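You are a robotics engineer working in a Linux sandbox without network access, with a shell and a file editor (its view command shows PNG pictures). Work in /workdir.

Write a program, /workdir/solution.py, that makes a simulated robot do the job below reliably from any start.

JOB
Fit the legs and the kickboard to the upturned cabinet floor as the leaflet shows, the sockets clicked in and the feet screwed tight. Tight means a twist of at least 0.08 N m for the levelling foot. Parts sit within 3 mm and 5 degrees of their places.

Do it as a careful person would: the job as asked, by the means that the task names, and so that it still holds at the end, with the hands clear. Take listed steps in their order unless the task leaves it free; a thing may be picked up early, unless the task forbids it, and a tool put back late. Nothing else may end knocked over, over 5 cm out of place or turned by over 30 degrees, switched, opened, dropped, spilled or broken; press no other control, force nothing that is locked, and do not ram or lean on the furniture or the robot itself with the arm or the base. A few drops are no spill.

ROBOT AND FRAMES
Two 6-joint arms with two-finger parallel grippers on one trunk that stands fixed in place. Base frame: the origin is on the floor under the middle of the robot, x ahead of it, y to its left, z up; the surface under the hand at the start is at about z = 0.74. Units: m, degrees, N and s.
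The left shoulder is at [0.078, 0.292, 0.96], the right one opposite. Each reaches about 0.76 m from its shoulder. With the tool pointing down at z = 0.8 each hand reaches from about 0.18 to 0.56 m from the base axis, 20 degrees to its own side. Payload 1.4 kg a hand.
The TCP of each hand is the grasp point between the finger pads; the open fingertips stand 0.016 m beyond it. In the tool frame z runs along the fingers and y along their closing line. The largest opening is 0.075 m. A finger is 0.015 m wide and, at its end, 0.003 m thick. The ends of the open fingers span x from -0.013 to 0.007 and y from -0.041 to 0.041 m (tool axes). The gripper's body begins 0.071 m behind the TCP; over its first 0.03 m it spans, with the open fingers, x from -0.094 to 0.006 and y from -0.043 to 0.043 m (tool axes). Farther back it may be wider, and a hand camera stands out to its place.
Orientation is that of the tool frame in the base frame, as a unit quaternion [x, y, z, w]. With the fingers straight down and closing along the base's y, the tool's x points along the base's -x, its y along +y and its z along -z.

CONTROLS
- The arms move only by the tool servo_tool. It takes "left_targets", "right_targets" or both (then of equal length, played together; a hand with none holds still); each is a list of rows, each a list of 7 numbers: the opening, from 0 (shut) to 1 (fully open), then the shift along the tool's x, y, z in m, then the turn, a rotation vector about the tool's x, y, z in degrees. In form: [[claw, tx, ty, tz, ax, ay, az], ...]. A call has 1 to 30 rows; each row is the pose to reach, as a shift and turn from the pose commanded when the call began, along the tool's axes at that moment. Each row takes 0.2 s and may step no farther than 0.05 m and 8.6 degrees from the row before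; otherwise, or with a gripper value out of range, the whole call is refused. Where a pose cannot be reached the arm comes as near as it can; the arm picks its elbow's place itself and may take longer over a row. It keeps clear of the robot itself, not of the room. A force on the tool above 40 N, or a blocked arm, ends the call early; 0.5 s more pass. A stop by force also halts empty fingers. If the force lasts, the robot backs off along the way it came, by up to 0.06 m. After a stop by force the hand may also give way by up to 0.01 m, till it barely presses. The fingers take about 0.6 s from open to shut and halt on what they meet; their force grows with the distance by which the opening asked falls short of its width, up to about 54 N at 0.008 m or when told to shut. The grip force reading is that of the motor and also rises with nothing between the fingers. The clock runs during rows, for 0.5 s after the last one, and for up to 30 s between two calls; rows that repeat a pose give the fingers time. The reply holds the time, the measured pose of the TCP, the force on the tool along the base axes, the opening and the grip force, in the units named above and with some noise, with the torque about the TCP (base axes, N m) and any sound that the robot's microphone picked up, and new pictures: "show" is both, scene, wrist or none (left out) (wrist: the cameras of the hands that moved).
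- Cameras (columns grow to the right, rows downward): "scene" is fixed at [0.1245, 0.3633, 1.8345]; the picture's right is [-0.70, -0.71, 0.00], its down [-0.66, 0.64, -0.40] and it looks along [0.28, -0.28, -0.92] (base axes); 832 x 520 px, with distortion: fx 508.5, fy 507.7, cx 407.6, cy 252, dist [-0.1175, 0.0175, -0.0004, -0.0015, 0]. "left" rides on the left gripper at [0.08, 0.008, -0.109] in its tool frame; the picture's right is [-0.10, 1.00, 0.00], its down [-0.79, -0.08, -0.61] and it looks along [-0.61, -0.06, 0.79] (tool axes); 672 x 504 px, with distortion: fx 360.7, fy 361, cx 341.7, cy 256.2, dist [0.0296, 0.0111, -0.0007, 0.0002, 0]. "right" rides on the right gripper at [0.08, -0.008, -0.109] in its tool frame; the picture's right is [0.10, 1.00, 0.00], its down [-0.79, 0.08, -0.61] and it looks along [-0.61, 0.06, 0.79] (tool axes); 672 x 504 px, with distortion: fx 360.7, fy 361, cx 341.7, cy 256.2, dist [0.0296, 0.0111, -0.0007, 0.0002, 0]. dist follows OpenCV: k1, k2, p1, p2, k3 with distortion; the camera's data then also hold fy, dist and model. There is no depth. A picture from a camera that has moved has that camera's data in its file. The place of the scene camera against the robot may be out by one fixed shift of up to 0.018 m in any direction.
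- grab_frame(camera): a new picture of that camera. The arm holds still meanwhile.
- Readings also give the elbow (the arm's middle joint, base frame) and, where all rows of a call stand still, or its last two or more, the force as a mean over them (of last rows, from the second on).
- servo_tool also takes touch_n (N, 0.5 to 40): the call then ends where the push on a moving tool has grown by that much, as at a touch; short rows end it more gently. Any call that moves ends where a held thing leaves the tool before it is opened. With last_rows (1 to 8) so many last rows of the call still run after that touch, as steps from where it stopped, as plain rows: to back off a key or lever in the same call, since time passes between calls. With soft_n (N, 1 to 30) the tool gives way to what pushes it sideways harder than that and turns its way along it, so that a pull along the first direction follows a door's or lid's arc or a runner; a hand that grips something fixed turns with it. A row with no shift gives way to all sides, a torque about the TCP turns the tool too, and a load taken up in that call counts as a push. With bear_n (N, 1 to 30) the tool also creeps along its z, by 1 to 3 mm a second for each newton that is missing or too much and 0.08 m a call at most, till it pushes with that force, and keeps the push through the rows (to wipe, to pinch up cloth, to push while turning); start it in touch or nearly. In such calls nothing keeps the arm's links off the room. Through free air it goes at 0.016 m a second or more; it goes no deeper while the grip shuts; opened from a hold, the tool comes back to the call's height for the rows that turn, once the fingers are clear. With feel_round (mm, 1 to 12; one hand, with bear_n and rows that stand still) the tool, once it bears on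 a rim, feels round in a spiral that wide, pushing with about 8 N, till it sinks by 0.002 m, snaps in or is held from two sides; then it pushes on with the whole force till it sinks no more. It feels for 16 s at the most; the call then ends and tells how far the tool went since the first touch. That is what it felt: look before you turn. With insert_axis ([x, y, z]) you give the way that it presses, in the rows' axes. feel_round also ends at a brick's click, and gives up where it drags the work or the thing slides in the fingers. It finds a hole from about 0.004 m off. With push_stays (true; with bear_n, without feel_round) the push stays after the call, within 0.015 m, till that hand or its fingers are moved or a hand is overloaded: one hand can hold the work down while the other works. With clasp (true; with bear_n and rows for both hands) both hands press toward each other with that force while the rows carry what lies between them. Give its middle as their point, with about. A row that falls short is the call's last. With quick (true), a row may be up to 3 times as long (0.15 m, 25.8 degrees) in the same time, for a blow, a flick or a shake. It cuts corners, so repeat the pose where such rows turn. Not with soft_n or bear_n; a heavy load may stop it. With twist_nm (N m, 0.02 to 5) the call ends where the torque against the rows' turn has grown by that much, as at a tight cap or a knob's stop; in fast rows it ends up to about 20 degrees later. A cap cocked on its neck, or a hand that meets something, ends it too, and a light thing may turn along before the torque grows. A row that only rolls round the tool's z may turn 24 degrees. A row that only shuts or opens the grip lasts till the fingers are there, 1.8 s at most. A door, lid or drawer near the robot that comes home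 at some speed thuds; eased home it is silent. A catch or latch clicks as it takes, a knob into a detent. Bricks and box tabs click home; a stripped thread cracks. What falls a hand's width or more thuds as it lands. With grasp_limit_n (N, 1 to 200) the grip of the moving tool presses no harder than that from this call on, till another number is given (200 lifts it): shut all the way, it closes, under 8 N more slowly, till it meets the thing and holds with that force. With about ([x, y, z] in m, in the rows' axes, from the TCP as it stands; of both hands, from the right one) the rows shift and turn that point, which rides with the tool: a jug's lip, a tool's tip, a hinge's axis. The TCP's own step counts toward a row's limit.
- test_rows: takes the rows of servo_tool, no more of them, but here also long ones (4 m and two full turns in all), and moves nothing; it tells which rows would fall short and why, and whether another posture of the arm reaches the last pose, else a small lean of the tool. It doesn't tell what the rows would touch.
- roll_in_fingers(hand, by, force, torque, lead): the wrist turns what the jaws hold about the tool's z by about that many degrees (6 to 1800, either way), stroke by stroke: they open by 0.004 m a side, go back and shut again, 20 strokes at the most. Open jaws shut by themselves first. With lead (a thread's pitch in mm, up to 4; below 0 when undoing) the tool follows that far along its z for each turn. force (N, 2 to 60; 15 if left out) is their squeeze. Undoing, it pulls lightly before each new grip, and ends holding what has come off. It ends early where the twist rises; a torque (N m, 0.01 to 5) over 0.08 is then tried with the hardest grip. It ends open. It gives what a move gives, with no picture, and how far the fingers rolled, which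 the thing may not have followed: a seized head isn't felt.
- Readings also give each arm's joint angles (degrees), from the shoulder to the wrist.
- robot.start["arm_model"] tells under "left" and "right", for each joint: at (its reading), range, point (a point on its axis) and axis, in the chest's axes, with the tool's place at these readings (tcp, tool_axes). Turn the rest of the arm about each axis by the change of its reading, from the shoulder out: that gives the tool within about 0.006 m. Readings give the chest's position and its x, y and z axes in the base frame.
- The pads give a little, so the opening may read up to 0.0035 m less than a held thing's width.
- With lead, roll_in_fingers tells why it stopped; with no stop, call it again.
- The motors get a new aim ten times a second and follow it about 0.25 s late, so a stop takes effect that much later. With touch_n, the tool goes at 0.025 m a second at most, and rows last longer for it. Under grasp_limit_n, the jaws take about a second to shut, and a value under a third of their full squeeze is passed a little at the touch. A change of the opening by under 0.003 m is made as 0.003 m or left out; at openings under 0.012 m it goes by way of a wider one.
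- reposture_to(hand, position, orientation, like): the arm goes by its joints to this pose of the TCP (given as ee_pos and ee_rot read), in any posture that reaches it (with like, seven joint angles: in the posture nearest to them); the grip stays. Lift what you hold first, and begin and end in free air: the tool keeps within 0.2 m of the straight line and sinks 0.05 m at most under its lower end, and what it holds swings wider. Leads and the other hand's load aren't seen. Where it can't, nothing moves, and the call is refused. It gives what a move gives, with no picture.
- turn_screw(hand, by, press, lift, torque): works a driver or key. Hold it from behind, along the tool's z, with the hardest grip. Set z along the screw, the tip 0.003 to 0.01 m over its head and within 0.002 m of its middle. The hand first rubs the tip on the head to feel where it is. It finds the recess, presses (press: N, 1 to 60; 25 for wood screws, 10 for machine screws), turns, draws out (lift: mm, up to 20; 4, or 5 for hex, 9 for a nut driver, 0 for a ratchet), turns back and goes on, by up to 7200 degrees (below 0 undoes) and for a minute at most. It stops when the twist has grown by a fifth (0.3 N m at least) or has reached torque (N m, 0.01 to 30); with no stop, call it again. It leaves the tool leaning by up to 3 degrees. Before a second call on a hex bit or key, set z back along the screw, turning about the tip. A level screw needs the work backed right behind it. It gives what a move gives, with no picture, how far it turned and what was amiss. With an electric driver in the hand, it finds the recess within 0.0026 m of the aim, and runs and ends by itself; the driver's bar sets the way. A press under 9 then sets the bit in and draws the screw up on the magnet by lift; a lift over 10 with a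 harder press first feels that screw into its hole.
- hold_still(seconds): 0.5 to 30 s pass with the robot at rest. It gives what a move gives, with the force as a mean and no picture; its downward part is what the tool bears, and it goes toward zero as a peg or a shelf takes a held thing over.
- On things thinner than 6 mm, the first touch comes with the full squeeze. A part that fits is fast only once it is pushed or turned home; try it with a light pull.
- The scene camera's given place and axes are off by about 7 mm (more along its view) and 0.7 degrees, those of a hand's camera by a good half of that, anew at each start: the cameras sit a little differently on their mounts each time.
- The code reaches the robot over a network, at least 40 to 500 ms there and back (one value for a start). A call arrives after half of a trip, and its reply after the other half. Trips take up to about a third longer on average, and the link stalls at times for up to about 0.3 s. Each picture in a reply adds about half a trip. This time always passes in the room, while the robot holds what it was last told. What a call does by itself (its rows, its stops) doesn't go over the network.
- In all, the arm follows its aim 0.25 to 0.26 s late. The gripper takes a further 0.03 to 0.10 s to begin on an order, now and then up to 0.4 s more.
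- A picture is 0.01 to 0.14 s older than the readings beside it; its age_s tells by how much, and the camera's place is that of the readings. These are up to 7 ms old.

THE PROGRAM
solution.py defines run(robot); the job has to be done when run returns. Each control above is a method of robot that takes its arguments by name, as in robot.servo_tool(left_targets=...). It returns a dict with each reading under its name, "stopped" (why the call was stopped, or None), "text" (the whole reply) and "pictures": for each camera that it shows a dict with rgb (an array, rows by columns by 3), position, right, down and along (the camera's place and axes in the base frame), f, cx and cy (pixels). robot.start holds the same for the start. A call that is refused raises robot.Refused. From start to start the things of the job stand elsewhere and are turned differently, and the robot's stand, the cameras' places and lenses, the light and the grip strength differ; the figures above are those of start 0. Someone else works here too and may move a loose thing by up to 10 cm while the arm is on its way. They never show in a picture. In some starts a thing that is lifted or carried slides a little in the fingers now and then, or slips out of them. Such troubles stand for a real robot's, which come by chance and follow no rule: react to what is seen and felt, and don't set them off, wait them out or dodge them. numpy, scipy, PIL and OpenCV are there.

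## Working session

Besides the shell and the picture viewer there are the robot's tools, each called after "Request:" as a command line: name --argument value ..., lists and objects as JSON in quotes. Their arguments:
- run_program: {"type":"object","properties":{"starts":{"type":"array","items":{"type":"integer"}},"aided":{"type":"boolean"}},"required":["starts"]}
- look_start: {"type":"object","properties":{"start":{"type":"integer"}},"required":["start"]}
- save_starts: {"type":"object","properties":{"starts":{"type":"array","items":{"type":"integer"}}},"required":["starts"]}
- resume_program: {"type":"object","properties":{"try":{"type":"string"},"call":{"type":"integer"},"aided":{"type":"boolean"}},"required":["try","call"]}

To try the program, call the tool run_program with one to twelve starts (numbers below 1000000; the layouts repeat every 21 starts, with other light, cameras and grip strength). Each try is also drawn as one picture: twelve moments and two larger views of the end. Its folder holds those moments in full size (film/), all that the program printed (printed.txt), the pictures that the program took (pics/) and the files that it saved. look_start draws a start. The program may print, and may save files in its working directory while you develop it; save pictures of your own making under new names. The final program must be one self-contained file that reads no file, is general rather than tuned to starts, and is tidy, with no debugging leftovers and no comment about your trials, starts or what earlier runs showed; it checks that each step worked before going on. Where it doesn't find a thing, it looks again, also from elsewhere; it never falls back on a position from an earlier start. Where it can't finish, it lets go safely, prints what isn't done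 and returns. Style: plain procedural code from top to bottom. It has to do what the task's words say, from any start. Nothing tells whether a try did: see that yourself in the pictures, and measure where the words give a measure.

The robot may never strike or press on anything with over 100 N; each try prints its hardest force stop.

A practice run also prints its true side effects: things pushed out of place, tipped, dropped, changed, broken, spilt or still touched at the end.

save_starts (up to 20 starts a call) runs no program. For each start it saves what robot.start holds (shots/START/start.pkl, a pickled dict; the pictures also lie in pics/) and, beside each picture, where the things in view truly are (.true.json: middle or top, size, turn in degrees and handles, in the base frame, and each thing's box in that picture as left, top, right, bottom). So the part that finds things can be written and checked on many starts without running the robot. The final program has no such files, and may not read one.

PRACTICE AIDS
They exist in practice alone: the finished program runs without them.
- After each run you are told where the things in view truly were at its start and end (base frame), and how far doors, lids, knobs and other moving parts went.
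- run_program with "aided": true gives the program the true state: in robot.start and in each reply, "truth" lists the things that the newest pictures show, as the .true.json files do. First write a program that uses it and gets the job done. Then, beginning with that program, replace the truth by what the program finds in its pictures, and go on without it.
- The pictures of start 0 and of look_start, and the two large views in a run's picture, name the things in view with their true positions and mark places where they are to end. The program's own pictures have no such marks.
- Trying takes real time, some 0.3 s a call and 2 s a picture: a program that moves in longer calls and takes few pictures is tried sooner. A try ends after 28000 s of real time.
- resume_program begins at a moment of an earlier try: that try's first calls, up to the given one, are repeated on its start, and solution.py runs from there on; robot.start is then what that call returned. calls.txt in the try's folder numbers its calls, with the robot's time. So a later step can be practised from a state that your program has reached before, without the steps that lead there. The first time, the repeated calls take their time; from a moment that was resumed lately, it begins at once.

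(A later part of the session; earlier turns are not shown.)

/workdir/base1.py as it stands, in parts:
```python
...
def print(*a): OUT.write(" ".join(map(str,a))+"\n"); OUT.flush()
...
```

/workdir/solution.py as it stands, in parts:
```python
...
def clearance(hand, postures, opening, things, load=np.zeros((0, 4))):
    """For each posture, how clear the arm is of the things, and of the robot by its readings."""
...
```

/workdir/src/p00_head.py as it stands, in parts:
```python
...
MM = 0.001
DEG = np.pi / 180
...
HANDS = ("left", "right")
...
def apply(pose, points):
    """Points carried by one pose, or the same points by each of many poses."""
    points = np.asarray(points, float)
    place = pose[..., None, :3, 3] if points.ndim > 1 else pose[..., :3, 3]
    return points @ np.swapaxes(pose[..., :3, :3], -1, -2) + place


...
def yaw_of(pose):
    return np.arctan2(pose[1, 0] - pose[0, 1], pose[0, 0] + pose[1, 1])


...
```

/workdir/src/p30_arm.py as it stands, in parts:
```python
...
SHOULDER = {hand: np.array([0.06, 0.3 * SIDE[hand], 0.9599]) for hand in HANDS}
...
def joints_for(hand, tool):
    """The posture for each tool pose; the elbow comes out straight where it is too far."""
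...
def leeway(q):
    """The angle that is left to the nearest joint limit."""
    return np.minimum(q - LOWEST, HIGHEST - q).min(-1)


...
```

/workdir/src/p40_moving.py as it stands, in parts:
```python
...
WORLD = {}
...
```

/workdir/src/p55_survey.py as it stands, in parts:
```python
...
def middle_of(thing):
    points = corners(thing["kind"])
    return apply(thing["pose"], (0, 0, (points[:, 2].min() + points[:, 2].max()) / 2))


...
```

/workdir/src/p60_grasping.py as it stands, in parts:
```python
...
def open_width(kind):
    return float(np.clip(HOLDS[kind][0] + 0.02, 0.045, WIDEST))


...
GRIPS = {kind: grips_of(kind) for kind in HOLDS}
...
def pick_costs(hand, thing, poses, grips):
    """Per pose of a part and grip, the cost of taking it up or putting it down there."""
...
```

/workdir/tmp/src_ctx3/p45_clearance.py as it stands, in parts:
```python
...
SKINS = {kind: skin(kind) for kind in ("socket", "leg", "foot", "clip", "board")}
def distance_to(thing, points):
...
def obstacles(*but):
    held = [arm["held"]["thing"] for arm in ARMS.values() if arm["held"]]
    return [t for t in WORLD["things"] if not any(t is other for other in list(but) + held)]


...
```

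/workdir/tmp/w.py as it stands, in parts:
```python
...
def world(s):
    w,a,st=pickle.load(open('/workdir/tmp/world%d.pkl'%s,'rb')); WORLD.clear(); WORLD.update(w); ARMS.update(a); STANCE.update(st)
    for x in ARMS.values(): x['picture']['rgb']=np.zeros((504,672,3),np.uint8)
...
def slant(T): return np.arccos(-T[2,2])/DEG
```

```bash
cd /workdir && cat fake.py det.py tmp/d4.py tmp/w.py tmp/pl.py sheet.py dev.py; ls tmp/*.pkl; ls runs; df -h . | tail -1
```

```text
"""Kinematic stand-in for the robot, for logic tests: python3 fake.py START [START..] runs solution.py"""
import sys, os, runpy, pickle, numpy as np, cv2
sys.path.insert(0,'/workdir')
import dev as D
from dev import *
from lib_dev import load, truth
KINDS={'cabinet leg':'leg','leg socket':'socket','levelling foot':'foot','plinth clip':'clip','cabinet floor':'floor','green kickboard':'board'}
NAMES={v:k for k,v in KINDS.items()}
def things_of(s):
    out=[]
    for t in truth(s):
        k=KINDS[t['name']]; T=frame(rot_z(t['yaw']*DEG),[*t['centre'][:2],t['foot_top_z'][0]])
        if k=='floor': T[2,3]=.756
        if k=='board': T=T@frame(place=(0,.0045,0))
        if k=='clip': T=T@frame(place=(0,-.0115,0))
        out.append({'kind':k,'pose':T})
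    return out
class Refused(Exception): pass
class Fake:
    Refused=Refused
    def __init__(s,n):
        s.r0=load(n); s.things=things_of(n); s.rng=np.random.default_rng(n); s.clock=0.; s.turned={}; s.heard=None
        s.q={h:read_joints(h,s.r0) for h in HANDS}; s.cmd={h:tool_at(h,s.q[h]) for h in HANDS}
        s.off={h:s.rng.normal(0,1.*DEG,6) for h in HANDS}; s.open={h:.075 for h in HANDS}; s.held={h:None for h in HANDS}
        s.X={h:inverse(s.cmd[h])@picture_pose(s.r0['pictures'][h]) for h in HANDS}; s.way={h:np.zeros(6) for h in HANDS}
        s.start=s.reply(['scene','left','right'])
    def true(s,h): return tool_at(h,s.q[h]+s.off[h]+joint_error(h,s.q[h],s.way[h],ERRORS))
    def pic(s,c):
        p=dict(s.r0['pictures'][c]); p['dist']=np.zeros(5); own=[]
        if c=='scene': T=picture_pose(p)
        else:
            R=tool_at(c,s.q[c])@s.X[c]; T=s.true(c)@s.X[c]; p.update(position=R[:3,3],right=R[:3,0],down=R[:3,1],along=R[:3,2]); own=hand_things(s.true(c),s.open[c])
        H,W=p['rgb'].shape[:2]; v=make_view(p,T,1); im=np.zeros((2*H,2*W,3),np.uint8); im[:]=COLOURS[TOP]*190
        fl=[t for t in s.things if t['kind']=='floor'][0]; items=[]
        for t in floor_things(fl['pose'])+[t for t in s.things if t is not fl]+own:
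            for pc in SHAPES.get(t['kind'],[]):
                P=apply(inverse(T)@t['pose'],pc['points'])
                if P[:,2].max()<.02: continue
                if P[:,2].min()<.02:
                    E=apply(inverse(T)@t['pose'],pc['edges']); E=E[(E[:,0,2]-.02)*(E[:,1,2]-.02)<0]
                    P=np.vstack([P[P[:,2]>=.02],E[:,0]+(E[:,1]-E[:,0])*((.02-E[:,0,2])/(E[:,1,2]-E[:,0,2]))[:,None]])
                d=np.linalg.norm(apply(t['pose'],pc['middle'])-T[:3,3])
                if t['kind'] in('floor','holes'): d={RIM:30,WHITE:20,HOLE:10}[pc['material']]
                if t['kind']=='board' and pc['material']==BLACK: d=np.linalg.norm(apply(t['pose'],(0,0,.057))-T[:3,3])+(1e-4 if apply(inverse(t['pose']),T[:3,3])[1]>0 else -1e-4)
                items.append((d,to_pixels(v,P[:,:2]/P[:,2:]),pc['material']))
        for d,U,m in sorted(items,key=lambda a:-a[0]):
            cv2.fillConvexPoly(im,cv2.convexHull(np.round(np.clip(U*2+.5,-2e4,2e4)*16).astype(np.int32)),(COLOURS[m]*190).tolist(),8,4)
        p['rgb']=cv2.GaussianBlur(cv2.resize(im,(W,H),interpolation=cv2.INTER_AREA),(0,0),.7); return p
    def reply(s,cams=()):
        r={'stopped':None,'text':'','clock':s.clock,'pictures':{c:s.pic(c) for c in cams}}
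        if s.heard: r['heard']=s.heard; s.heard=None
        for h in HANDS:
            T=tool_at(h,s.q[h]); r.update({h+'_ee_pos':T[:3,3].round(4),h+'_ee_rot':Rotation.from_matrix(T[:3,:3]).as_quat().round(3),h+'_joint angles':np.insert(s.q[h]/DEG,2,0).round(1),h+'_opening':s.open[h],h+'_grasp_force':50. if s.held[h] else 0.,h+'_wrist_force':[0,0,0],h+'_mean force':[0,0,0],h+'_wrist_torque':[0,0,0]})
        r['truth']=[{'name':NAMES[t['kind']],'centre':apply(t['pose'],{'clip':(0,.0115,0),'board':(0,-.0045,0)}.get(t['kind'],(0,0,0))).round(3).tolist(),'foot_top_z':[round(t['pose'][2,3],3),0],'yaw':round(yaw_of(t['pose'])/DEG),'tilt':round(tilt_of(t['pose'])/DEG)} for t in s.things if t['kind'] in NAMES]
        return r
    def grab_frame(s,camera): return {'pictures':{camera:s.pic(camera)}}
    def hold_still(s,seconds): s.clock+=seconds; return s.reply()
    def goto(s,h,T):
        c=joints_for(h,T); s.cmd[h]=T
        if np.abs(tool_at(h,c)-T).max()>1e-4 or leeway(c)<-6.5*DEG: print('FAKE out of reach',h,c/DEG)
        old=s.q[h]; s.q[h]=np.clip(s.q[h],c-FRICTION,c+FRICTION); s.way[h]=np.tanh(3*(c-s.q[h])/FRICTION)
        if s.held[h]:
            t=s.held[h][0]; was=t['pose']; P=s.true(h)@s.held[h][1]; fl=[t for t in s.things if t['kind']=='floor'][0]['pose']; loc=apply(inverse(fl),was[:3,3])
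            low=.756 if abs(loc[0])<.17 and abs(loc[1])<.12 else .74
            if t['kind'] in FITS and np.linalg.norm(SEATS[:,:2]-loc[:2],axis=1).min()<.004: low=.756+FITS[t['kind']][0]+(max(0,.016-s.turned.get(id(t),0)*.004/2/np.pi) if t['kind']=='foot' else 0)
            if P[2,3]<low-1e-4 and was[2,2]>.9:
                if t['kind']=='foot' and low>.8:
                    d=-wrap(yaw_of(P)-yaw_of(was)); d=min(d,4*2*np.pi-s.turned.get(id(t),0)); s.turned[id(t)]=s.turned.get(id(t),0)+d; was=frame(rot_z(-d)@was[:3,:3],was[:3,3])
                if t['kind']=='socket' and low<.75 and low>.741 and not t.get('snapped') and P[2,3]<low-.01: t['snapped']=True; s.heard='snap'
                P=frame(was[:3,:3],(*was[:2,3],low)); q=joints_for(h,P@inverse(s.held[h][1])); s.q[h]=q-s.off[h]-joint_error(h,q-s.off[h],s.way[h],ERRORS)
            t['pose']=s.true(h)@s.held[h][1]
    def reposture_to(s,hand,position,orientation): s.goto(hand,frame(Rotation.from_quat(orientation).as_matrix(),position)); return s.reply()
    def servo_tool(s,show=None,**k):
        moved=[]
        for h in HANDS:
            rows=k.get(h+'_targets')
            if not rows: continue
            moved.append(h); C=s.cmd[h]; last=C; assert 1<=len(rows)<=30
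            for row in rows:
                T=C@frame(turn_of(np.array(row[4:])*DEG),row[1:4]); d=step_between(last,T); last=T
                if np.linalg.norm(d[:3])>.05 or np.linalg.norm(d[3:])>8.6*DEG: raise Refused('step %s'%d)
                s.goto(h,T); s.clock+=.2; w=row[0]*.075
                if s.held[h] and w>s.open[h]: s.held[h]=None
                if not s.held[h]:
                    if w<s.open[h]:
                        for t in s.things:
                            wd={'socket':.045,'leg':.032,'clip':.04,'foot':.054,'board':.016}.get(t['kind'])
                            if wd and w<wd<s.open[h] and distance_to(t,apply(s.true(h),[(0,0,.01)]))[0]<0.001: s.held[h]=(t,inverse(s.true(h))@t['pose']); w=wd
                    s.open[h]=w
        s.clock+=.7
        return s.reply({'wrist':moved,'scene':['scene'],'both':moved+['scene']}.get(show,[]))
if __name__=='__main__':
    for n in map(int,sys.argv[1:]):
        d=f'/workdir/tmp/fake{n}'; os.system(f'rm -rf {d}; mkdir -p {d}'); os.chdir(d)
        runpy.run_path('/workdir/solution.py')['run'](Fake(n))
from dev import *
class R: pass
def get(run,n=-1):
    run='runs/'+run; L=readlog(run); w,a,s=pickle.loads([l for l in L if l[0]=='state'][-1][2]); WORLD.clear(); WORLD.update(w); ARMS.update(a); STANCE.update(s)
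    for x in ARMS.values(): x['picture']['rgb']=np.zeros((504,672,3),np.uint8)
    return [full_view(run,v) for v in [l for l in L if l[0]=='views'][n][2]]
def show(v): return np.ascontiguousarray((255*np.clip(v['rgb']*.85,0,1)**.7).astype(np.uint8)[::-1,::-1])
import sys,time; sys.path.insert(0,'/workdir')
from det import *
import dev, fake, glob
dev.dbg=lambda *a: print('  ',*[round(float(x),2) if isinstance(x,(float,np.floating)) else x for x in a]) if '-v' in sys.argv else None
for s in [int(a) for a in sys.argv[1:] if a!='-v']:
    V=get(glob.glob('runs/02[89]_start%d'%s)[0][5:]); t=time.time(); find_things(V); th=fake.things_of(s)
    G=WORLD['floor']['pose']@inverse([t for t in th if t['kind']=='floor'][0]['pose']); out=[]
    for x in th:
        c=things_of(x['kind']); P=G@x['pose']
        if x['kind']=='floor': continue
        m=min(c,key=lambda y:np.linalg.norm(y['pose'][:2,3]-P[:2,3]),default=None)
        if m is None: out.append(x['kind']+' NONE'); continue
        d=step_between(P,m['pose']); dy=wrap(yaw_of(m['pose'])-yaw_of(P),2*np.pi/TURNS[x['kind']])/DEG
        if np.hypot(*d[:2])>.004 or abs(d[2])>.003 or tilt_of(m['pose'])>3*DEG or (abs(dy)>5 and x['kind']!='foot'): out.append('%s %s y%.0f t%.0f'%(x['kind'],(d[:3]*1000).round(),dy,tilt_of(m['pose'])/DEG))
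    print(s,'%.0fs'%(time.time()-t),len(WORLD['things']),out)

    pickle.dump((dict(WORLD,views=[]),{h:dict(a,picture={k:v for k,v in a['picture'].items() if k!='rgb'}) for h,a in ARMS.items()},STANCE),open('tmp/world%d.pkl'%s,'wb'))
import sys,time; sys.path.insert(0,'/workdir')
from det import *
import dev
dev.dbg=lambda *a:None
def world(s):
    w,a,st=pickle.load(open('/workdir/tmp/world%d.pkl'%s,'rb')); WORLD.clear(); WORLD.update(w); ARMS.update(a); STANCE.update(st)
    for x in ARMS.values(): x['picture']['rgb']=np.zeros((504,672,3),np.uint8)
def seat_it(t,seat): t.update(seat=seat,pose=WORLD['floor']['pose']@home_of(t['kind'],seat))
def slant(T): return np.arccos(-T[2,2])/DEG
from w import *
for s in map(int,sys.argv[1:]):
    world(s); t0=time.time(); out=''
    for kind,seats in (('socket',[0,1,2,3]),('leg',[0,1,2,3]),('clip',[2,3]),('foot',[0,1,2,3])):
        for k in range(12):
            loose=[t for t in things_of(kind) if 'seat' not in t]
            if not seats or not loose: break
            try: p=plan_move(loose,seats)
            except RuntimeError as e:
                out+=' !!%s%s'%(kind,[(middle_of(t)[:2]/MM).round().tolist() for t in loose])
                for t,x in zip(loose,seats): seat_it(t,x)
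                break
            t=p['thing']; T=t['pose']@p['grip']
            out+=' %s%s%s/%.0f'%(kind[0],p['hand'][0].upper(),p['seat'] if p['seat'] is not None else '_' if p['pose'][2,2]>.9 else '~',slant(T))
            if p['seat'] is None: t['pose']=p['pose']
            else: seat_it(t,p['seat']); seats.remove(p['seat'])
    print(s,'%.0fs'%(time.time()-t0),out,flush=True)
import sys,glob,cv2,numpy as np
# sheet.py RUN pattern [cols] [size]
fs=sorted(sum([glob.glob(f'/workdir/{sys.argv[1]}/fits/*{p}*') for p in sys.argv[2].split(',')],[])); w=int(sys.argv[3]) if len(sys.argv)>3 else 5; z=int(sys.argv[4]) if len(sys.argv)>4 else 300
ims=[cv2.resize(cv2.imread(f),(z,z),interpolation=cv2.INTER_AREA) for f in fs]
while len(ims)%w: ims.append(ims[0]*0)
cv2.imwrite('/workdir/tmp/a.png',np.vstack([np.hstack(ims[i:i+w]) for i in range(0,len(ims),w)])); print(len(fs))
import glob as _g, pickle, json, sys
from lib_dev import *
for _f in sorted(_g.glob('/workdir/src/p*.py')): exec(compile(open(_f).read(),_f,'exec'))
np.set_printoptions(suppress=True,linewidth=200,precision=2)
def rep_cam(p):
    U,_,V=np.linalg.svd(np.array([p['right'],p['down'],p['along']]).T); return frame(U@V,p['position'])
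def rep_tool(r,h): return frame(Rotation.from_quat(r[h+'_ee_rot']).as_matrix(),r[h+'_ee_pos'])
def draw(view,things,others=(),scale=3,crop=True,size=None,gamma=.7):
    pts,n,c=visible_edges(view,list(things),list(others),2,1.5); U=project(view,pts)
    im=(255*np.clip(view['rgb']*.85,0,1)**gamma).astype(np.uint8)
    if crop:
        m=project(view,apply(things[0]['pose'],np.vstack([p['points'] for p in SHAPES[things[0]['kind']]]))); lo,hi=m.min(0),m.max(0); c=(lo+hi)/2; half=min(max(hi-lo)/2+12,330); scale=(size or 380)/2/half; o=c-half; sz=(size or 380,)*2
    else: o=np.zeros(2); sz=(int(im.shape[1]*scale),int(im.shape[0]*scale))
    im=cv2.warpAffine(im,np.array([[scale,0,-o[0]*scale],[0,scale,-o[1]*scale]]),sz,flags=cv2.INTER_CUBIC)
    for u in (U-o)*scale: cv2.circle(im,(int(u[0]*16),int(u[1]*16)),10,(255,0,0),-1,cv2.LINE_AA,4)
    return im
def readlog(run):
    f=open(f'/workdir/{run}/log.pkl','rb'); out=[]
    while True:
        try: out.append(pickle.load(f))
        except EOFError: return out
_PM={}
def pic_file(run,call):
    import glob
    if run not in _PM:
        m={}
        for c in ('left','right','scene'):
            fs=sorted(glob.glob(f'/workdir/{run}/pics/*_{c}.png'),key=lambda f:int(f.split('/')[-1].split('_')[0]))
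            ns=[0]+[l[1] for l in readlog(run) if l[0]=='call' and c in l[4].get('pictures',{})]
            m.update({(n,c):f for n,f in zip(ns,fs)})
        _PM[run]=m
    return _PM[run][call]
def full_view(run,v):
    return dict(v,rgb=cv2.imread(pic_file(run,v['call'] or (0,v['hand'] or 'scene')))[...,::-1].astype(np.float32)/np.float32(v['white']))
tmp/cal.pkl
tmp/cal2.pkl
tmp/fg.pkl
tmp/things5.pkl
tmp/things8.pkl
tmp/world0.pkl
tmp/world1.pkl
tmp/world10.pkl
tmp/world11.pkl
tmp/world12.pkl
tmp/world13.pkl
tmp/world14.pkl
tmp/world15.pkl
tmp/world16.pkl
tmp/world17.pkl
tmp/world18.pkl
tmp/world19.pkl
tmp/world2.pkl
tmp/world20.pkl
tmp/world3.pkl
tmp/world4.pkl
tmp/world5.pkl
tmp/world6.pkl
tmp/world7.pkl
tmp/world8.pkl
tmp/world9.pkl
002_start1
004_start0
005_start0
006_start11
006_start15
006_start3
007_start11
008_start15
009_start0
010_start0
011_start0
012_start0
013_start0
013_start12
014_start0
014_start12
015_start12
016_start12
017_start0
017_start12
017_start2
018_start0
018_start12
019_start0
019_start12
020_start0
020_start12
021_start0
021_start11
022_start0
022_start11
023_start0
024_start0
025_start0
026_start0
027_start0
028_start0
028_start1
028_start10
028_start2
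028_start3
028_start4
028_start5
028_start6
028_start7
028_start8
028_start9
029_start11
029_start12
029_start13
029_start14
029_start15
029_start16
029_start17
029_start18
029_start19
029_start20
/dev/vda        252G  3.3G   78G   5% /
```

View /workdir/start0/pics/000_scene.png

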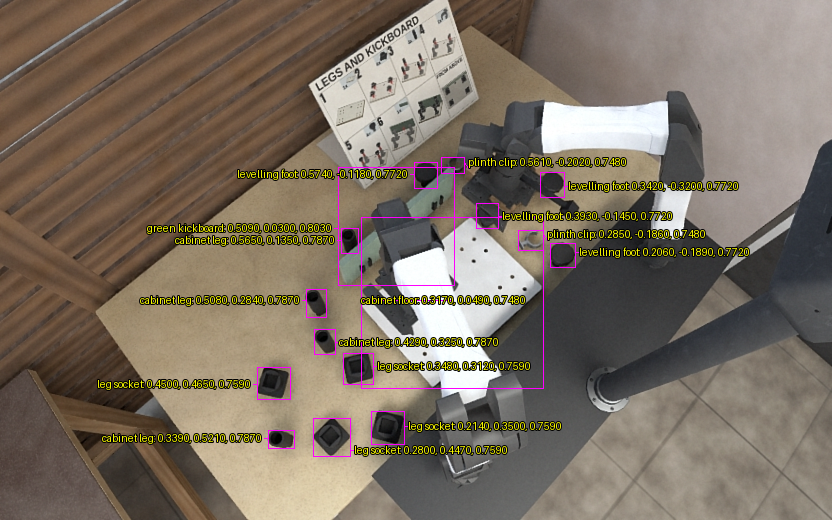

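```bash
cd /workdir && export OMP_NUM_THREADS=1 OPENBLAS_NUM_THREADS=1 && sed -i 's/TURNS\[x\[.kind.\]\]/LIMITS[x["kind"]][0]/' tmp/d4.py && (python3 tmp/d4.py 11 & python3 tmp/d4.py 19; wait); cat runs/027_start0/out.txt | cut -c1-220 | head -80
```

```text
11 70s 19 ['leg [ 4.  0. -0.] y0 t0', 'clip [-5.  0.  2.] y-1 t0', 'foot [-6. -0.  1.] y-0 t0', 'foot [-6. -1.  1.] y-1 t0', 'socket [4. 0. 0.] y-0 t0', 'foot [-4. -2. -0.] y1 t0']
19 89s 18 ['leg [ 0. -1. -0.] y-19 t0', 'foot [ -10. -313.   -0.] y11 t0']
197 424s RESUMED
199 428s PLAN left 0.12 6 [ 31.87  55.24  52.97  59.81  79.65 -57.87] [0.  0.  0.1]
203 437s caged l tcp [506.4  32.8 863. ] err [ 2.   0.5  7.3 -0.5 -0.3 -0.2] lag [ 0.5  1.4  1.2 -1.5  0.9  0.7] F [-0.4  1.2  2.1] T [0.0, 0.1, -0.06] o 44.7 0
204 440s shut l tcp [504.3  32.5 863. ] err [-0.1  0.2  7.2 -0.3  0.   0.3] lag [ 0.3  1.5  1.1 -1.7  0.8  0.1] F [ 1.6 -0.2  6.2] T [-0.09, 0.18, -0.07] o 15.8 54.1
205 442s lifted l tcp [502.5  33.3 909.5] err [-1.7  0.8  1.5  0.  -0.1 -0.1] lag [ 0.2  0.7 -3.2  0.9  0.5  0.1] F [-10.5   6.9  -7.5] T [-0.08, -0.01, -0.01] o 15.7 54.5
206 444s    truth board [0.436, 0.043, 0.832] [0.772, 0.892] yaw -92 tilt 1
206 444s lookout 34 [0.94 0.94 0.98]
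209 450s ! grab_frame {'taken': ''}
209 450s fit floor holes 0.87 313 d [-2.6  0.1 -1.2 -0.1  0.1  0.3] sd [0.1 0.2 0.2 0.1 0.1 0. ] at [374.  160.6 754.8] -93.0 0.1
209 450s fit m board 0.84 188 d [ -0.5   1.8 -14.5  -1.2  -0.2   0.2] sd [0.2 0.4 0.3 0.1 0.2 0.1] at [440.1  42.4 771.6] -92.3 0.9
209 450s first [-0.3 24.5 16.8  0.1 -0.8  0.6] lag [ 0.4 -3.3 -0.9 -0.5 -1.  -0.7]
209 450s STATE board
211 454s run_in [ 4.2  7.9 40.8  0.6 -1.1  0.5] lag [ 0.6  0.5  0.6 -1.2  1.2  0.6]
212 454s ! grab_frame {'taken': ''}
212 454s fit floor holes 0.85 302 d [ 0.7 -0.5 -1.  -0.1  0.1 -0.1] sd [0.1 0.2 0.2 0.1 0.1 0. ] at [374.7 160.2 755. ] -93.1 0.1
212 454s fit m board 0.80 192 d [ 1.  -1.8  0.8 -0.7 -0.1 -0.1] sd [0.2 0.3 0.2 0.1 0.2 0.1] at [424.2  36.9 797.6] -92.6 2.0
212 454s seen [ 5.5  8.4 42.5  0.8 -1.7  0.5] lag [ 0.6  0.5  0.6 -1.2  1.2  0.6]
214 458s run_in [ 2.2 12.2 38.5  1.  -1.2  0.6] lag [ 1.   1.   0.6 -0.6  1.5  0.6]
215 458s ! grab_frame {'taken': ''}
215 458s fit floor holes 0.85 297 d [-0.2  0.4 -0.9 -0.1  0.1  0. ] sd [0.1 0.2 0.2 0.1 0.1 0. ] at [374.5 160.6 755.1] -93.0 0.1
215 458s fit m board 0.80 192 d [-0.7 -2.7 -0.1 -1.6  0.1  0.1] sd [0.2 0.3 0.2 0.1 0.2 0.1] at [427.4  37.2 794.4] -92.3 2.9
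215 458s seen [ 5.4 11.8 39.2  1.1 -2.7  0.7] lag [ 1.   1.   0.6 -0.6  1.5  0.6]
217 462s run_in [ 0.4  3.6 33.9 -0.3 -0.1 -0.2] lag [ 0.7  0.6  0.9 -1.4  1.5  0.8]
218 462s ! grab_frame {'taken': ''}
218 462s fit floor holes 0.91 308 d [-0.1  0.2 -0.8 -0.1 -0.   0.1] sd [0.1 0.2 0.2 0.1 0.1 0. ] at [374.4 160.8 755.2] -93.0 0.1
218 462s fit m board 0.84 190 d [-0.1 -8.8 -1.5 -4.7  0.6 -0. ] sd [0.2 0.3 0.2 0.1 0.2 0.1] at [419.3  33.8 788.4] -93.2 4.9
218 462s seen [ 9.5  4.  33.  -0.6 -4.8 -0.3] lag [ 0.7  0.6  0.9 -1.4  1.5  0.8]
220 466s run_in [ 0.8  2.9 28.7 -0.2  0.3 -0. ] lag [ 0.3  0.4  0.4 -0.8  1.2  0.4]
221 466s ! grab_frame {'taken': ''}
221 466s fit floor holes 0.91 311 d [-0.2  0.1 -0.8 -0.1 -0.   0. ] sd [0.1 0.2 0.2 0.1 0.1 0. ] at [374.1 160.9 755.2] -92.9 0.1
221 466s fit m board 0.84 185 d [-0.6 -0.  -0.8 -0.1 -0.1 -0. ] sd [0.2 0.4 0.3 0.1 0.2 0.1] at [418.1  42.5 783.9] -93.0 0.3
221 466s seen [ 1.1  2.5 28.5 -0.2  0.4 -0.1] lag [ 0.3  0.4  0.4 -0.8  1.2  0.4]
222 467s lower 28 0 err -1.1 -3.1 25.6 -0.6 0.4 -0.1 lag 0.6 -3.7 0.6 1.8 -1.8 1.2 F 10 -6 -3 T 0.09 -0.17 -0.06
222 467s lowered 28 [ 3.2 -2.2 25.6 -0.4 -0.7 -0.1] lag [ 0.6 -3.7  0.6  1.8 -1.8  1.2]
223 467s ! grab_frame {'taken': ''}
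223 467s fit floor holes 0.89 293 d [-0.3  0.2 -0.8 -0.1 -0.1  0. ] sd [0.1 0.2 0.2 0.1 0.1 0. ] at [373.8 161.1 755.2] -92.9 0.2
223 467s fit m board 0.82 172 d [ 0.4 -0.  -2.2 -0.1 -0.1 -0.1] sd [0.2 0.4 0.3 0.1 0.2 0.1] at [413.7  40.5 779.3] -93.1 0.9
223 467s seen [ 3.5 -1.5 23.8 -0.4 -0.7 -0.2] lag [ 0.6 -3.7  0.6  1.8 -1.8  1.2]
224 469s lower 22 0 err 0.3 -2.8 22.1 -0.5 -0.3 -0.2 lag 0.7 -3 0.1 2.1 0.1 1.2 F 10 -6 -2 T 0.01 -0.06 -0.05
224 469s lowered 22 [ 2.7 -0.9 22.1  0.3 -0.5 -0.2] lag [ 0.7 -3.   0.1  2.1  0.1  1.2]
225 469s ! grab_frame {'taken': ''}
225 469s fit floor holes 0.90 304 d [-0.2  0.2 -0.8 -0.1 -0.1  0. ] sd [0.1 0.2 0.2 0.1 0.1 0. ] at [373.7 161.3 755.2] -92.9 0.2
225 469s fit m board 0.82 165 d [-0.6 -0.1 -0.1 -0.1 -0.1  0. ] sd [0.2 0.4 0.3 0.1 0.2 0.1] at [413.8  41.  778. ] -93.2 0.7
225 469s seen [ 3.2 -1.4 22.4  0.3 -0.5 -0.3] lag [ 0.7 -3.   0.1  2.1  0.1  1.2]
226 472s lower 14 0 err -0.1 0.4 12.8 0.2 -0.1 -0.2 lag -0.2 0.7 0.6 1.4 -0.2 0.9 F 1 -1 -1 T 0.05 -0.02 -0.11
226 472s lowered 14 [-0.4 -1.5 12.8  0.1  0.2 -0.2] lag [-0.2  0.7  0.6  1.4 -0.2  0.9]
227 472s ! grab_frame {'taken': ''}
227 472s fit floor holes 0.88 288 d [-0.1 -0.  -0.8 -0.1 -0.1 -0. ] sd [0.1 0.2 0.2 0.1 0.1 0. ] at [373.6 161.3 755.2] -92.9 0.2
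227 472s fit m board 0.77 147 d [-0.3 -0.8  0.9 -0.3 -0.3 -0. ] sd [0.2 0.4 0.4 0.1 0.2 0.1] at [413.6  43.8 769.7] -93.1 0.3
227 472s seen [ 0.4 -1.5 14.2  0.2 -0.  -0.2] lag [-0.2  0.7  0.6  1.4 -0.2  0.9]
228 476s lower 6 0 err -1 1.2 2.5 0.2 0.3 -0 lag -0.3 0.2 0.2 -0.6 -0.3 0.3 F 1 -1 -2 T 0.09 0.03 0
228 476s lowered 6 [-1.2 -1.1  2.5 -0.3  0.2 -0. ] lag [-0.3  0.2  0.2 -0.6 -0.3  0.3]
229 476s ! grab_frame {'taken': ''}
229 476s fit floor holes 0.89 297 d [ 0.2 -0.2 -0.5 -0.1 -0.2 -0. ] sd [0.1 0.2 0.2 0.1 0.1 0. ] at [373.8 161.1 755.5] -92.9 0.2
229 476s fit m board 0.77 140 d [ 0.1  0.7 -1.2  0.   0.1  0. ] sd [0.2 0.5 0.4 0.1 0.2 0.1] at [414.2  46.  757.3] -92.9 0.4
229 476s seen [-2.1 -1.3  1.5 -0.5  0.3  0. ] lag [-0.3  0.2  0.2 -0.6 -0.3  0.3]
230 478s lower -1 2 err -1.1 1.3 -0.6 0.1 0.2 0 lag 0.6 -3.1 0.9 -1.3 -0.5 0.6 F 9 -5 -1 T 0.06 0.07 -0.02
230 478s lowered -1 [-1.3 -1.1 -0.6 -0.2  0.1  0. ] lag [ 0.6 -3.1  0.9 -1.3 -0.5  0.6]
231 478s ! grab_frame {'taken': ''}
231 478s fit floor holes 0.90 299 d [-0.   0.1 -0.5 -0.1 -0.2  0. ] sd [0.1 0.2 0.2 0.1 0.1 0. ] at [373.8 161.2 755.5] -92.9 0.2
231 478s fit m board 0.82 124 d [-0.2  0.2 -1.  -0.2 -0.2 -0. ] sd [0.2 0.5 0.5 0.1 0.3 0.1] at [414.2  45.3 754.4] -92.9 0.1
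231 478s seen [-1.3 -1.3 -1.4 -0.2  0.1 -0. ] lag [ 0.6 -3.1  0.9 -1.3 -0.5  0.6]
233 480s open l tcp [416.3  43.8 880.8] err [ 0.3 -0.3  1.7 -0.1 -0.2 -0.1] lag [ 0.3 -2.4 -0.3 -0.3 -0.5  0.3] F [ 3.6 -1.8 -2.4] T [0.0, -0.03, -0.05] o 44.7 0.2
235 483s    truth board [0.41, 0.045, 0.814] [0.756, 0.871] yaw -93 tilt 1
235 483s STATE 
cpu 3 s
```

```bash
cd /workdir/tmp && export OMP_NUM_THREADS=1 OPENBLAS_NUM_THREADS=1 && cat > inf.py <<'E'
from w import *
for s in map(int,sys.argv[1:]):
    world(s)
    for t in WORLD['things']:
        if t['kind'] not in ('socket','leg','foot','clip'): continue
        k=t['kind']; c={h:pick_costs(h,t,t['pose'],GRIPS[k]) for h in HANDS}
        n=sum(np.isfinite(c[h]).sum() for h in HANDS)
        if n>=6: continue
        print('L',s,k,(middle_of(t)/MM).round(),'yaw %.0f'%(yaw_of(t['pose'])/DEG),'feasible',n,'near:',[(o['kind'],round(float(distance_to(o,apply(t['pose'],SKINS[k])).min()/MM))) for o in obstacles(t) if distance_to(o,apply(t['pose'],SKINS[k])).min()<.09])
        for h in HANDS:
            T=t['pose']@GRIPS[k]; q=joints_for(h,T); lw=leeway(q)/DEG; ok=lw>-3
            print('  ',h,'dist %.0f'%(np.linalg.norm((t['pose'][:3,3]-SHOULDER[h])[:2])/MM),'best leeway %.1f'%lw.max(),'n',ok.sum())
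            if not ok.any(): continue
            g=clearance(h,q[ok],open_width(k),obstacles(t))/MM
            for i in np.argsort(-np.minimum(g,lw[ok]*2))[:2]:
                qq=q[ok][i:i+1]; lim=min([(clearance(h,qq,open_width(k),[o])[0],o['kind']) for o in obstacles(t)]+[(clearance(h,qq,open_width(k),[])[0]-1e-5,'self/table')])
                print('      gap %.1f lee %.1f slant %.0f'%(g[i],lw[ok][i],slant(T[ok][i])),lim[1],(qq[0]/DEG).round())
E
(python3 inf.py 0 1 2 3 4 5 6 7 8 9 10 > i1.txt & python3 inf.py 11 12 13 14 15 16 17 18 19 20 > i2.txt; wait); cat i1.txt i2.txt
```

```text
L 0 clip [ 559. -215.  749.] yaw -12 feasible 1 near: [('block', 15), ('board', 48), ('leaflet', 73), ('foot', 41)]
   left dist 717 best leeway -10.2 n 0
   right dist 506 best leeway 59.3 n 216
      gap 1.1 lee 13.6 slant 4 block [ 12.  74.  38.  66.  87. -44.]
      gap -0.6 lee 24.4 slant 8 block [ 11.  69.  48.  58.  84. -45.]
L 1 foot [619. -19. 772.] yaw 0 feasible 0 near: [('block', 62), ('board', 19), ('stand', 66), ('leaflet', 53)]
   left dist 644 best leeway 54.6 n 195
      gap -8.4 lee 18.7 slant 40 board [30. 71. 43. 27. 90.  0.]
      gap -8.4 lee 14.4 slant 40 board [ 32.  73.  38.  31. 100.  14.]
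   right dist 626 best leeway 58.7 n 209
      gap -4.1 lee -1.4 slant 35 board [ 30.  79.  23.  48. 106.  25.]
      gap -5.3 lee 22.6 slant 70 board [ 14.  72.  54.   8.  29. -40.]
L 1 socket [651. 278. 759.] yaw 63 feasible 5 near: [('board', 41), ('stand', 63), ('leg', 70)]
   left dist 592 best leeway 60.1 n 258
      gap 2.0 lee 16.8 slant 35 leg [ -3.  73.  41.  44.  63. -47.]
      gap 1.8 lee 58.1 slant 45 board [ 3. 56. 82. -2. 94.  4.]
   right dist 827 best leeway -10.2 n 0
L 3 foot [683. -95. 774.] yaw -1 feasible 0 near: [('block', 62), ('board', 39), ('stand', 89), ('leaflet', 30)]
   left dist 737 best leeway 30.3 n 61
      gap -17.4 lee 5.2 slant 65 board [31. 86. 29.  1. 83. -3.]
      gap -18.5 lee 3.2 slant 65 board [ 35.  87.  27.   2. 100.   5.]
   right dist 656 best leeway 53.7 n 184
      gap 0.2 lee 2.6 slant 50 board [ 11.  80.  27.  35.  55. -35.]
      gap -0.7 lee 2.7 slant 40 board [20. 78. 27. 36. 98. 11.]
L 4 clip [ 674. -257.  748.] yaw 137 feasible 0 near: [('block', 13), ('leaflet', 52)]
   left dist 829 best leeway -10.2 n 0
   right dist 616 best leeway 53.6 n 38
      gap 0.3 lee 3.1 slant 32 foot [  2.  80.  27.  45.  74. -26.]
      gap -1.0 lee 12.2 slant 36 block [  0.  76.  36.  39.  68. -33.]
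L 6 leg [797. 401. 786.] yaw 8 feasible 0 near: []
   left dist 744 best leeway 26.7 n 48
      gap -1.7 lee 4.5 slant 70 leg [-12.  88.  29.  -4.  73.  -6.]
      gap -2.9 lee 3.5 slant 70 leg [ -4.  88.  28.  -4. 108.   7.]
   right dist 1017 best leeway -10.2 n 0
L 6 clip [ 658. -236.  748.] yaw 132 feasible 0 near: [('block', 6), ('leaflet', 24)]
   left dist 803 best leeway -10.2 n 0
   right dist 601 best leeway 56.1 n 58
      gap -5.3 lee 13.2 slant 28 block [  5.  76.  37.  41.  83. -13.]
      gap -6.4 lee 27.0 slant 32 block [  5.  69.  51.  29.  82. -13.]
L 7 leg [743. 220. 789.] yaw -48 feasible 0 near: [('board', 57), ('stand', 79)]
   left dist 688 best leeway 47.8 n 155
      gap -5.6 lee 11.7 slant 50 board [ 8. 76. 36. 19. 94.  3.]
      gap -5.9 lee 8.0 slant 50 board [  9.  77.  32.  22. 100.   9.]
   right dist 859 best leeway -10.2 n 0
L 11 clip [ 201. -355.  749.] yaw -94 feasible 0 near: [('clip', 58), ('foot', 46)]
   left dist 670 best leeway -10.2 n 0
   right dist 151 best leeway 39.3 n 108
      gap -4.9 lee 19.4 slant 8 self/table [-10.  15. 149.  24.  93. -28.]
      gap -5.2 lee 17.0 slant 4 self/table [-13.  12. 151.  21.  91. -24.]
L 13 clip [ 572. -336.  746.] yaw 119 feasible 0 near: [('block', 6), ('clip', 45), ('foot', 38)]
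   left dist 816 best leeway -10.2 n 0
   right dist 513 best leeway 67.0 n 110
      gap -1.6 lee 37.4 slant 52 block [-16.  54.  90.  12.  43. -56.]
      gap -1.7 lee 48.8 slant 40 block [-12.  55.  82.  25.  55. -58.]
L 13 leg [675.  98. 788.] yaw -26 feasible 0 near: [('board', 29), ('stand', 7)]
   left dist 647 best leeway 56.0 n 191
      gap -8.6 lee 9.7 slant 40 board [ 20.  74.  34.  34. 100.  13.]
      gap -9.7 lee 0.4 slant 40 board [ 21.  78.  24.  41. 106.  20.]
   right dist 732 best leeway 33.5 n 73
      gap -16.5 lee 22.0 slant 70 board [ 35.  79.  46. -13.  97.   3.]
      gap -16.6 lee 5.9 slant 65 board [ 36.  84.  30.   3. 105.   8.]
L 14 leg [689.  26. 787.] yaw -18 feasible 3 near: [('stand', 69), ('leaflet', 89)]
   left dist 687 best leeway 47.2 n 159
      gap 15.0 lee 15.6 slant 65 self/table [ 15.  79.  40.   6.  47. -24.]
      gap 1.9 lee 23.7 slant 70 self/table [ 14.  78.  48.  -6.  45. -20.]
   right dist 709 best leeway 41.3 n 116
      gap -4.4 lee 19.3 slant 70 foot [ 20.  80.  43.  -7.  56. -15.]
      gap -5.9 lee 8.7 slant 65 foot [ 21.  82.  33.   6.  58. -17.]
L 14 foot [ 644. -102.  772.] yaw -20 feasible 3 near: [('block', 80), ('board', 33), ('stand', 60), ('leaflet', 32), ('foot', 61)]
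   left dist 709 best leeway 40.5 n 115
      gap -14.8 lee 9.8 slant 65 board [ 41.  83.  34.   4. 122.  18.]
      gap -15.9 lee 2.5 slant 70 board [ 43.  88.  26.   4. 132.  20.]
   right dist 617 best leeway 60.0 n 219
      gap 2.8 lee 19.9 slant 35 board [ 21.  69.  44.  35. 100.  16.]
      gap 1.0 lee 15.1 slant 35 board [ 22.  71.  39.  39. 105.  23.]
L 15 foot [ 599. -306.  759.] yaw 44 feasible 5 near: [('block', -2), ('leaflet', 50), ('foot', 31)]
   left dist 781 best leeway -10.2 n 0
   right dist 516 best leeway 65.4 n 184
      gap 4.1 lee 13.1 slant 24 block [  1.  73.  37.  56. 109.  41.]
      gap 3.4 lee 19.7 slant 35 block [  5.  71.  44.  50. 122.  42.]
L 15 leg [628. -18. 787.] yaw -4 feasible 4 near: [('board', 41), ('stand', 19), ('leaflet', 41)]
   left dist 651 best leeway 55.1 n 189
      gap 3.0 lee 5.8 slant 70 self/table [ 17.  84.  30.  23.  28. -42.]
      gap -0.4 lee 0.7 slant 40 board [ 32.  79.  25.  40. 103.  16.]
   right dist 634 best leeway 58.4 n 200
      gap 2.7 lee 10.4 slant 70 self/table [ 13.  81.  34.  27.  26. -48.]
      gap 0.4 lee 4.1 slant 35 board [27. 76. 28. 42. 94.  7.]
L 17 socket [800. 246. 756.] yaw 17 feasible 0 near: [('socket', 78)]
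   left dist 742 best leeway 22.3 n 34
      gap -31.3 lee 7.9 slant 70 self/table [  2.  90.  32. -10.  80.  -4.]
      gap -31.3 lee 10.8 slant 70 self/table [  4.  88.  35. -12.  88.  -1.]
   right dist 920 best leeway -10.2 n 0
L 17 socket [688. 145. 756.] yaw 14 feasible 3 near: [('board', 44), ('stand', 70), ('socket', 78)]
   left dist 647 best leeway 51.1 n 165
      gap 8.6 lee 11.1 slant 55 self/table [  5.  80.  35.  27.  47. -41.]
      gap 3.9 lee 26.6 slant 55 board [  6.  73.  51.  13.  53. -32.]
   right dist 770 best leeway -10.2 n 0
L 20 leg [760. 140. 789.] yaw 13 feasible 4 near: [('socket', 45)]
   left dist 718 best leeway 38.8 n 100
      gap 18.1 lee 5.2 slant 65 socket [  7.  84.  29.   6.  61. -15.]
      gap 9.1 lee 16.7 slant 65 board [  9.  79.  41.  -2.  69. -10.]
   right dist 827 best leeway -10.2 n 0
L 20 socket [723.  57. 759.] yaw 58 feasible 0 near: [('board', 74), ('stand', 52), ('leaflet', 64), ('leg', 45)]
   left dist 706 best leeway 37.5 n 84
      gap -8.8 lee 0.3 slant 60 board [ 15.  88.  24.  12.  62. -17.]
      gap -15.0 lee 9.1 slant 55 board [19. 83. 33. 10. 85. -3.]
   right dist 753 best leeway 11.2 n 17
      gap -41.6 lee 2.8 slant 75 self/table [ 29.  94.  27. -15.  91.   1.]
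      gap -41.6 lee -2.2 slant 75 self/table [ 31.  96.  22. -12. 100.   3.]
```

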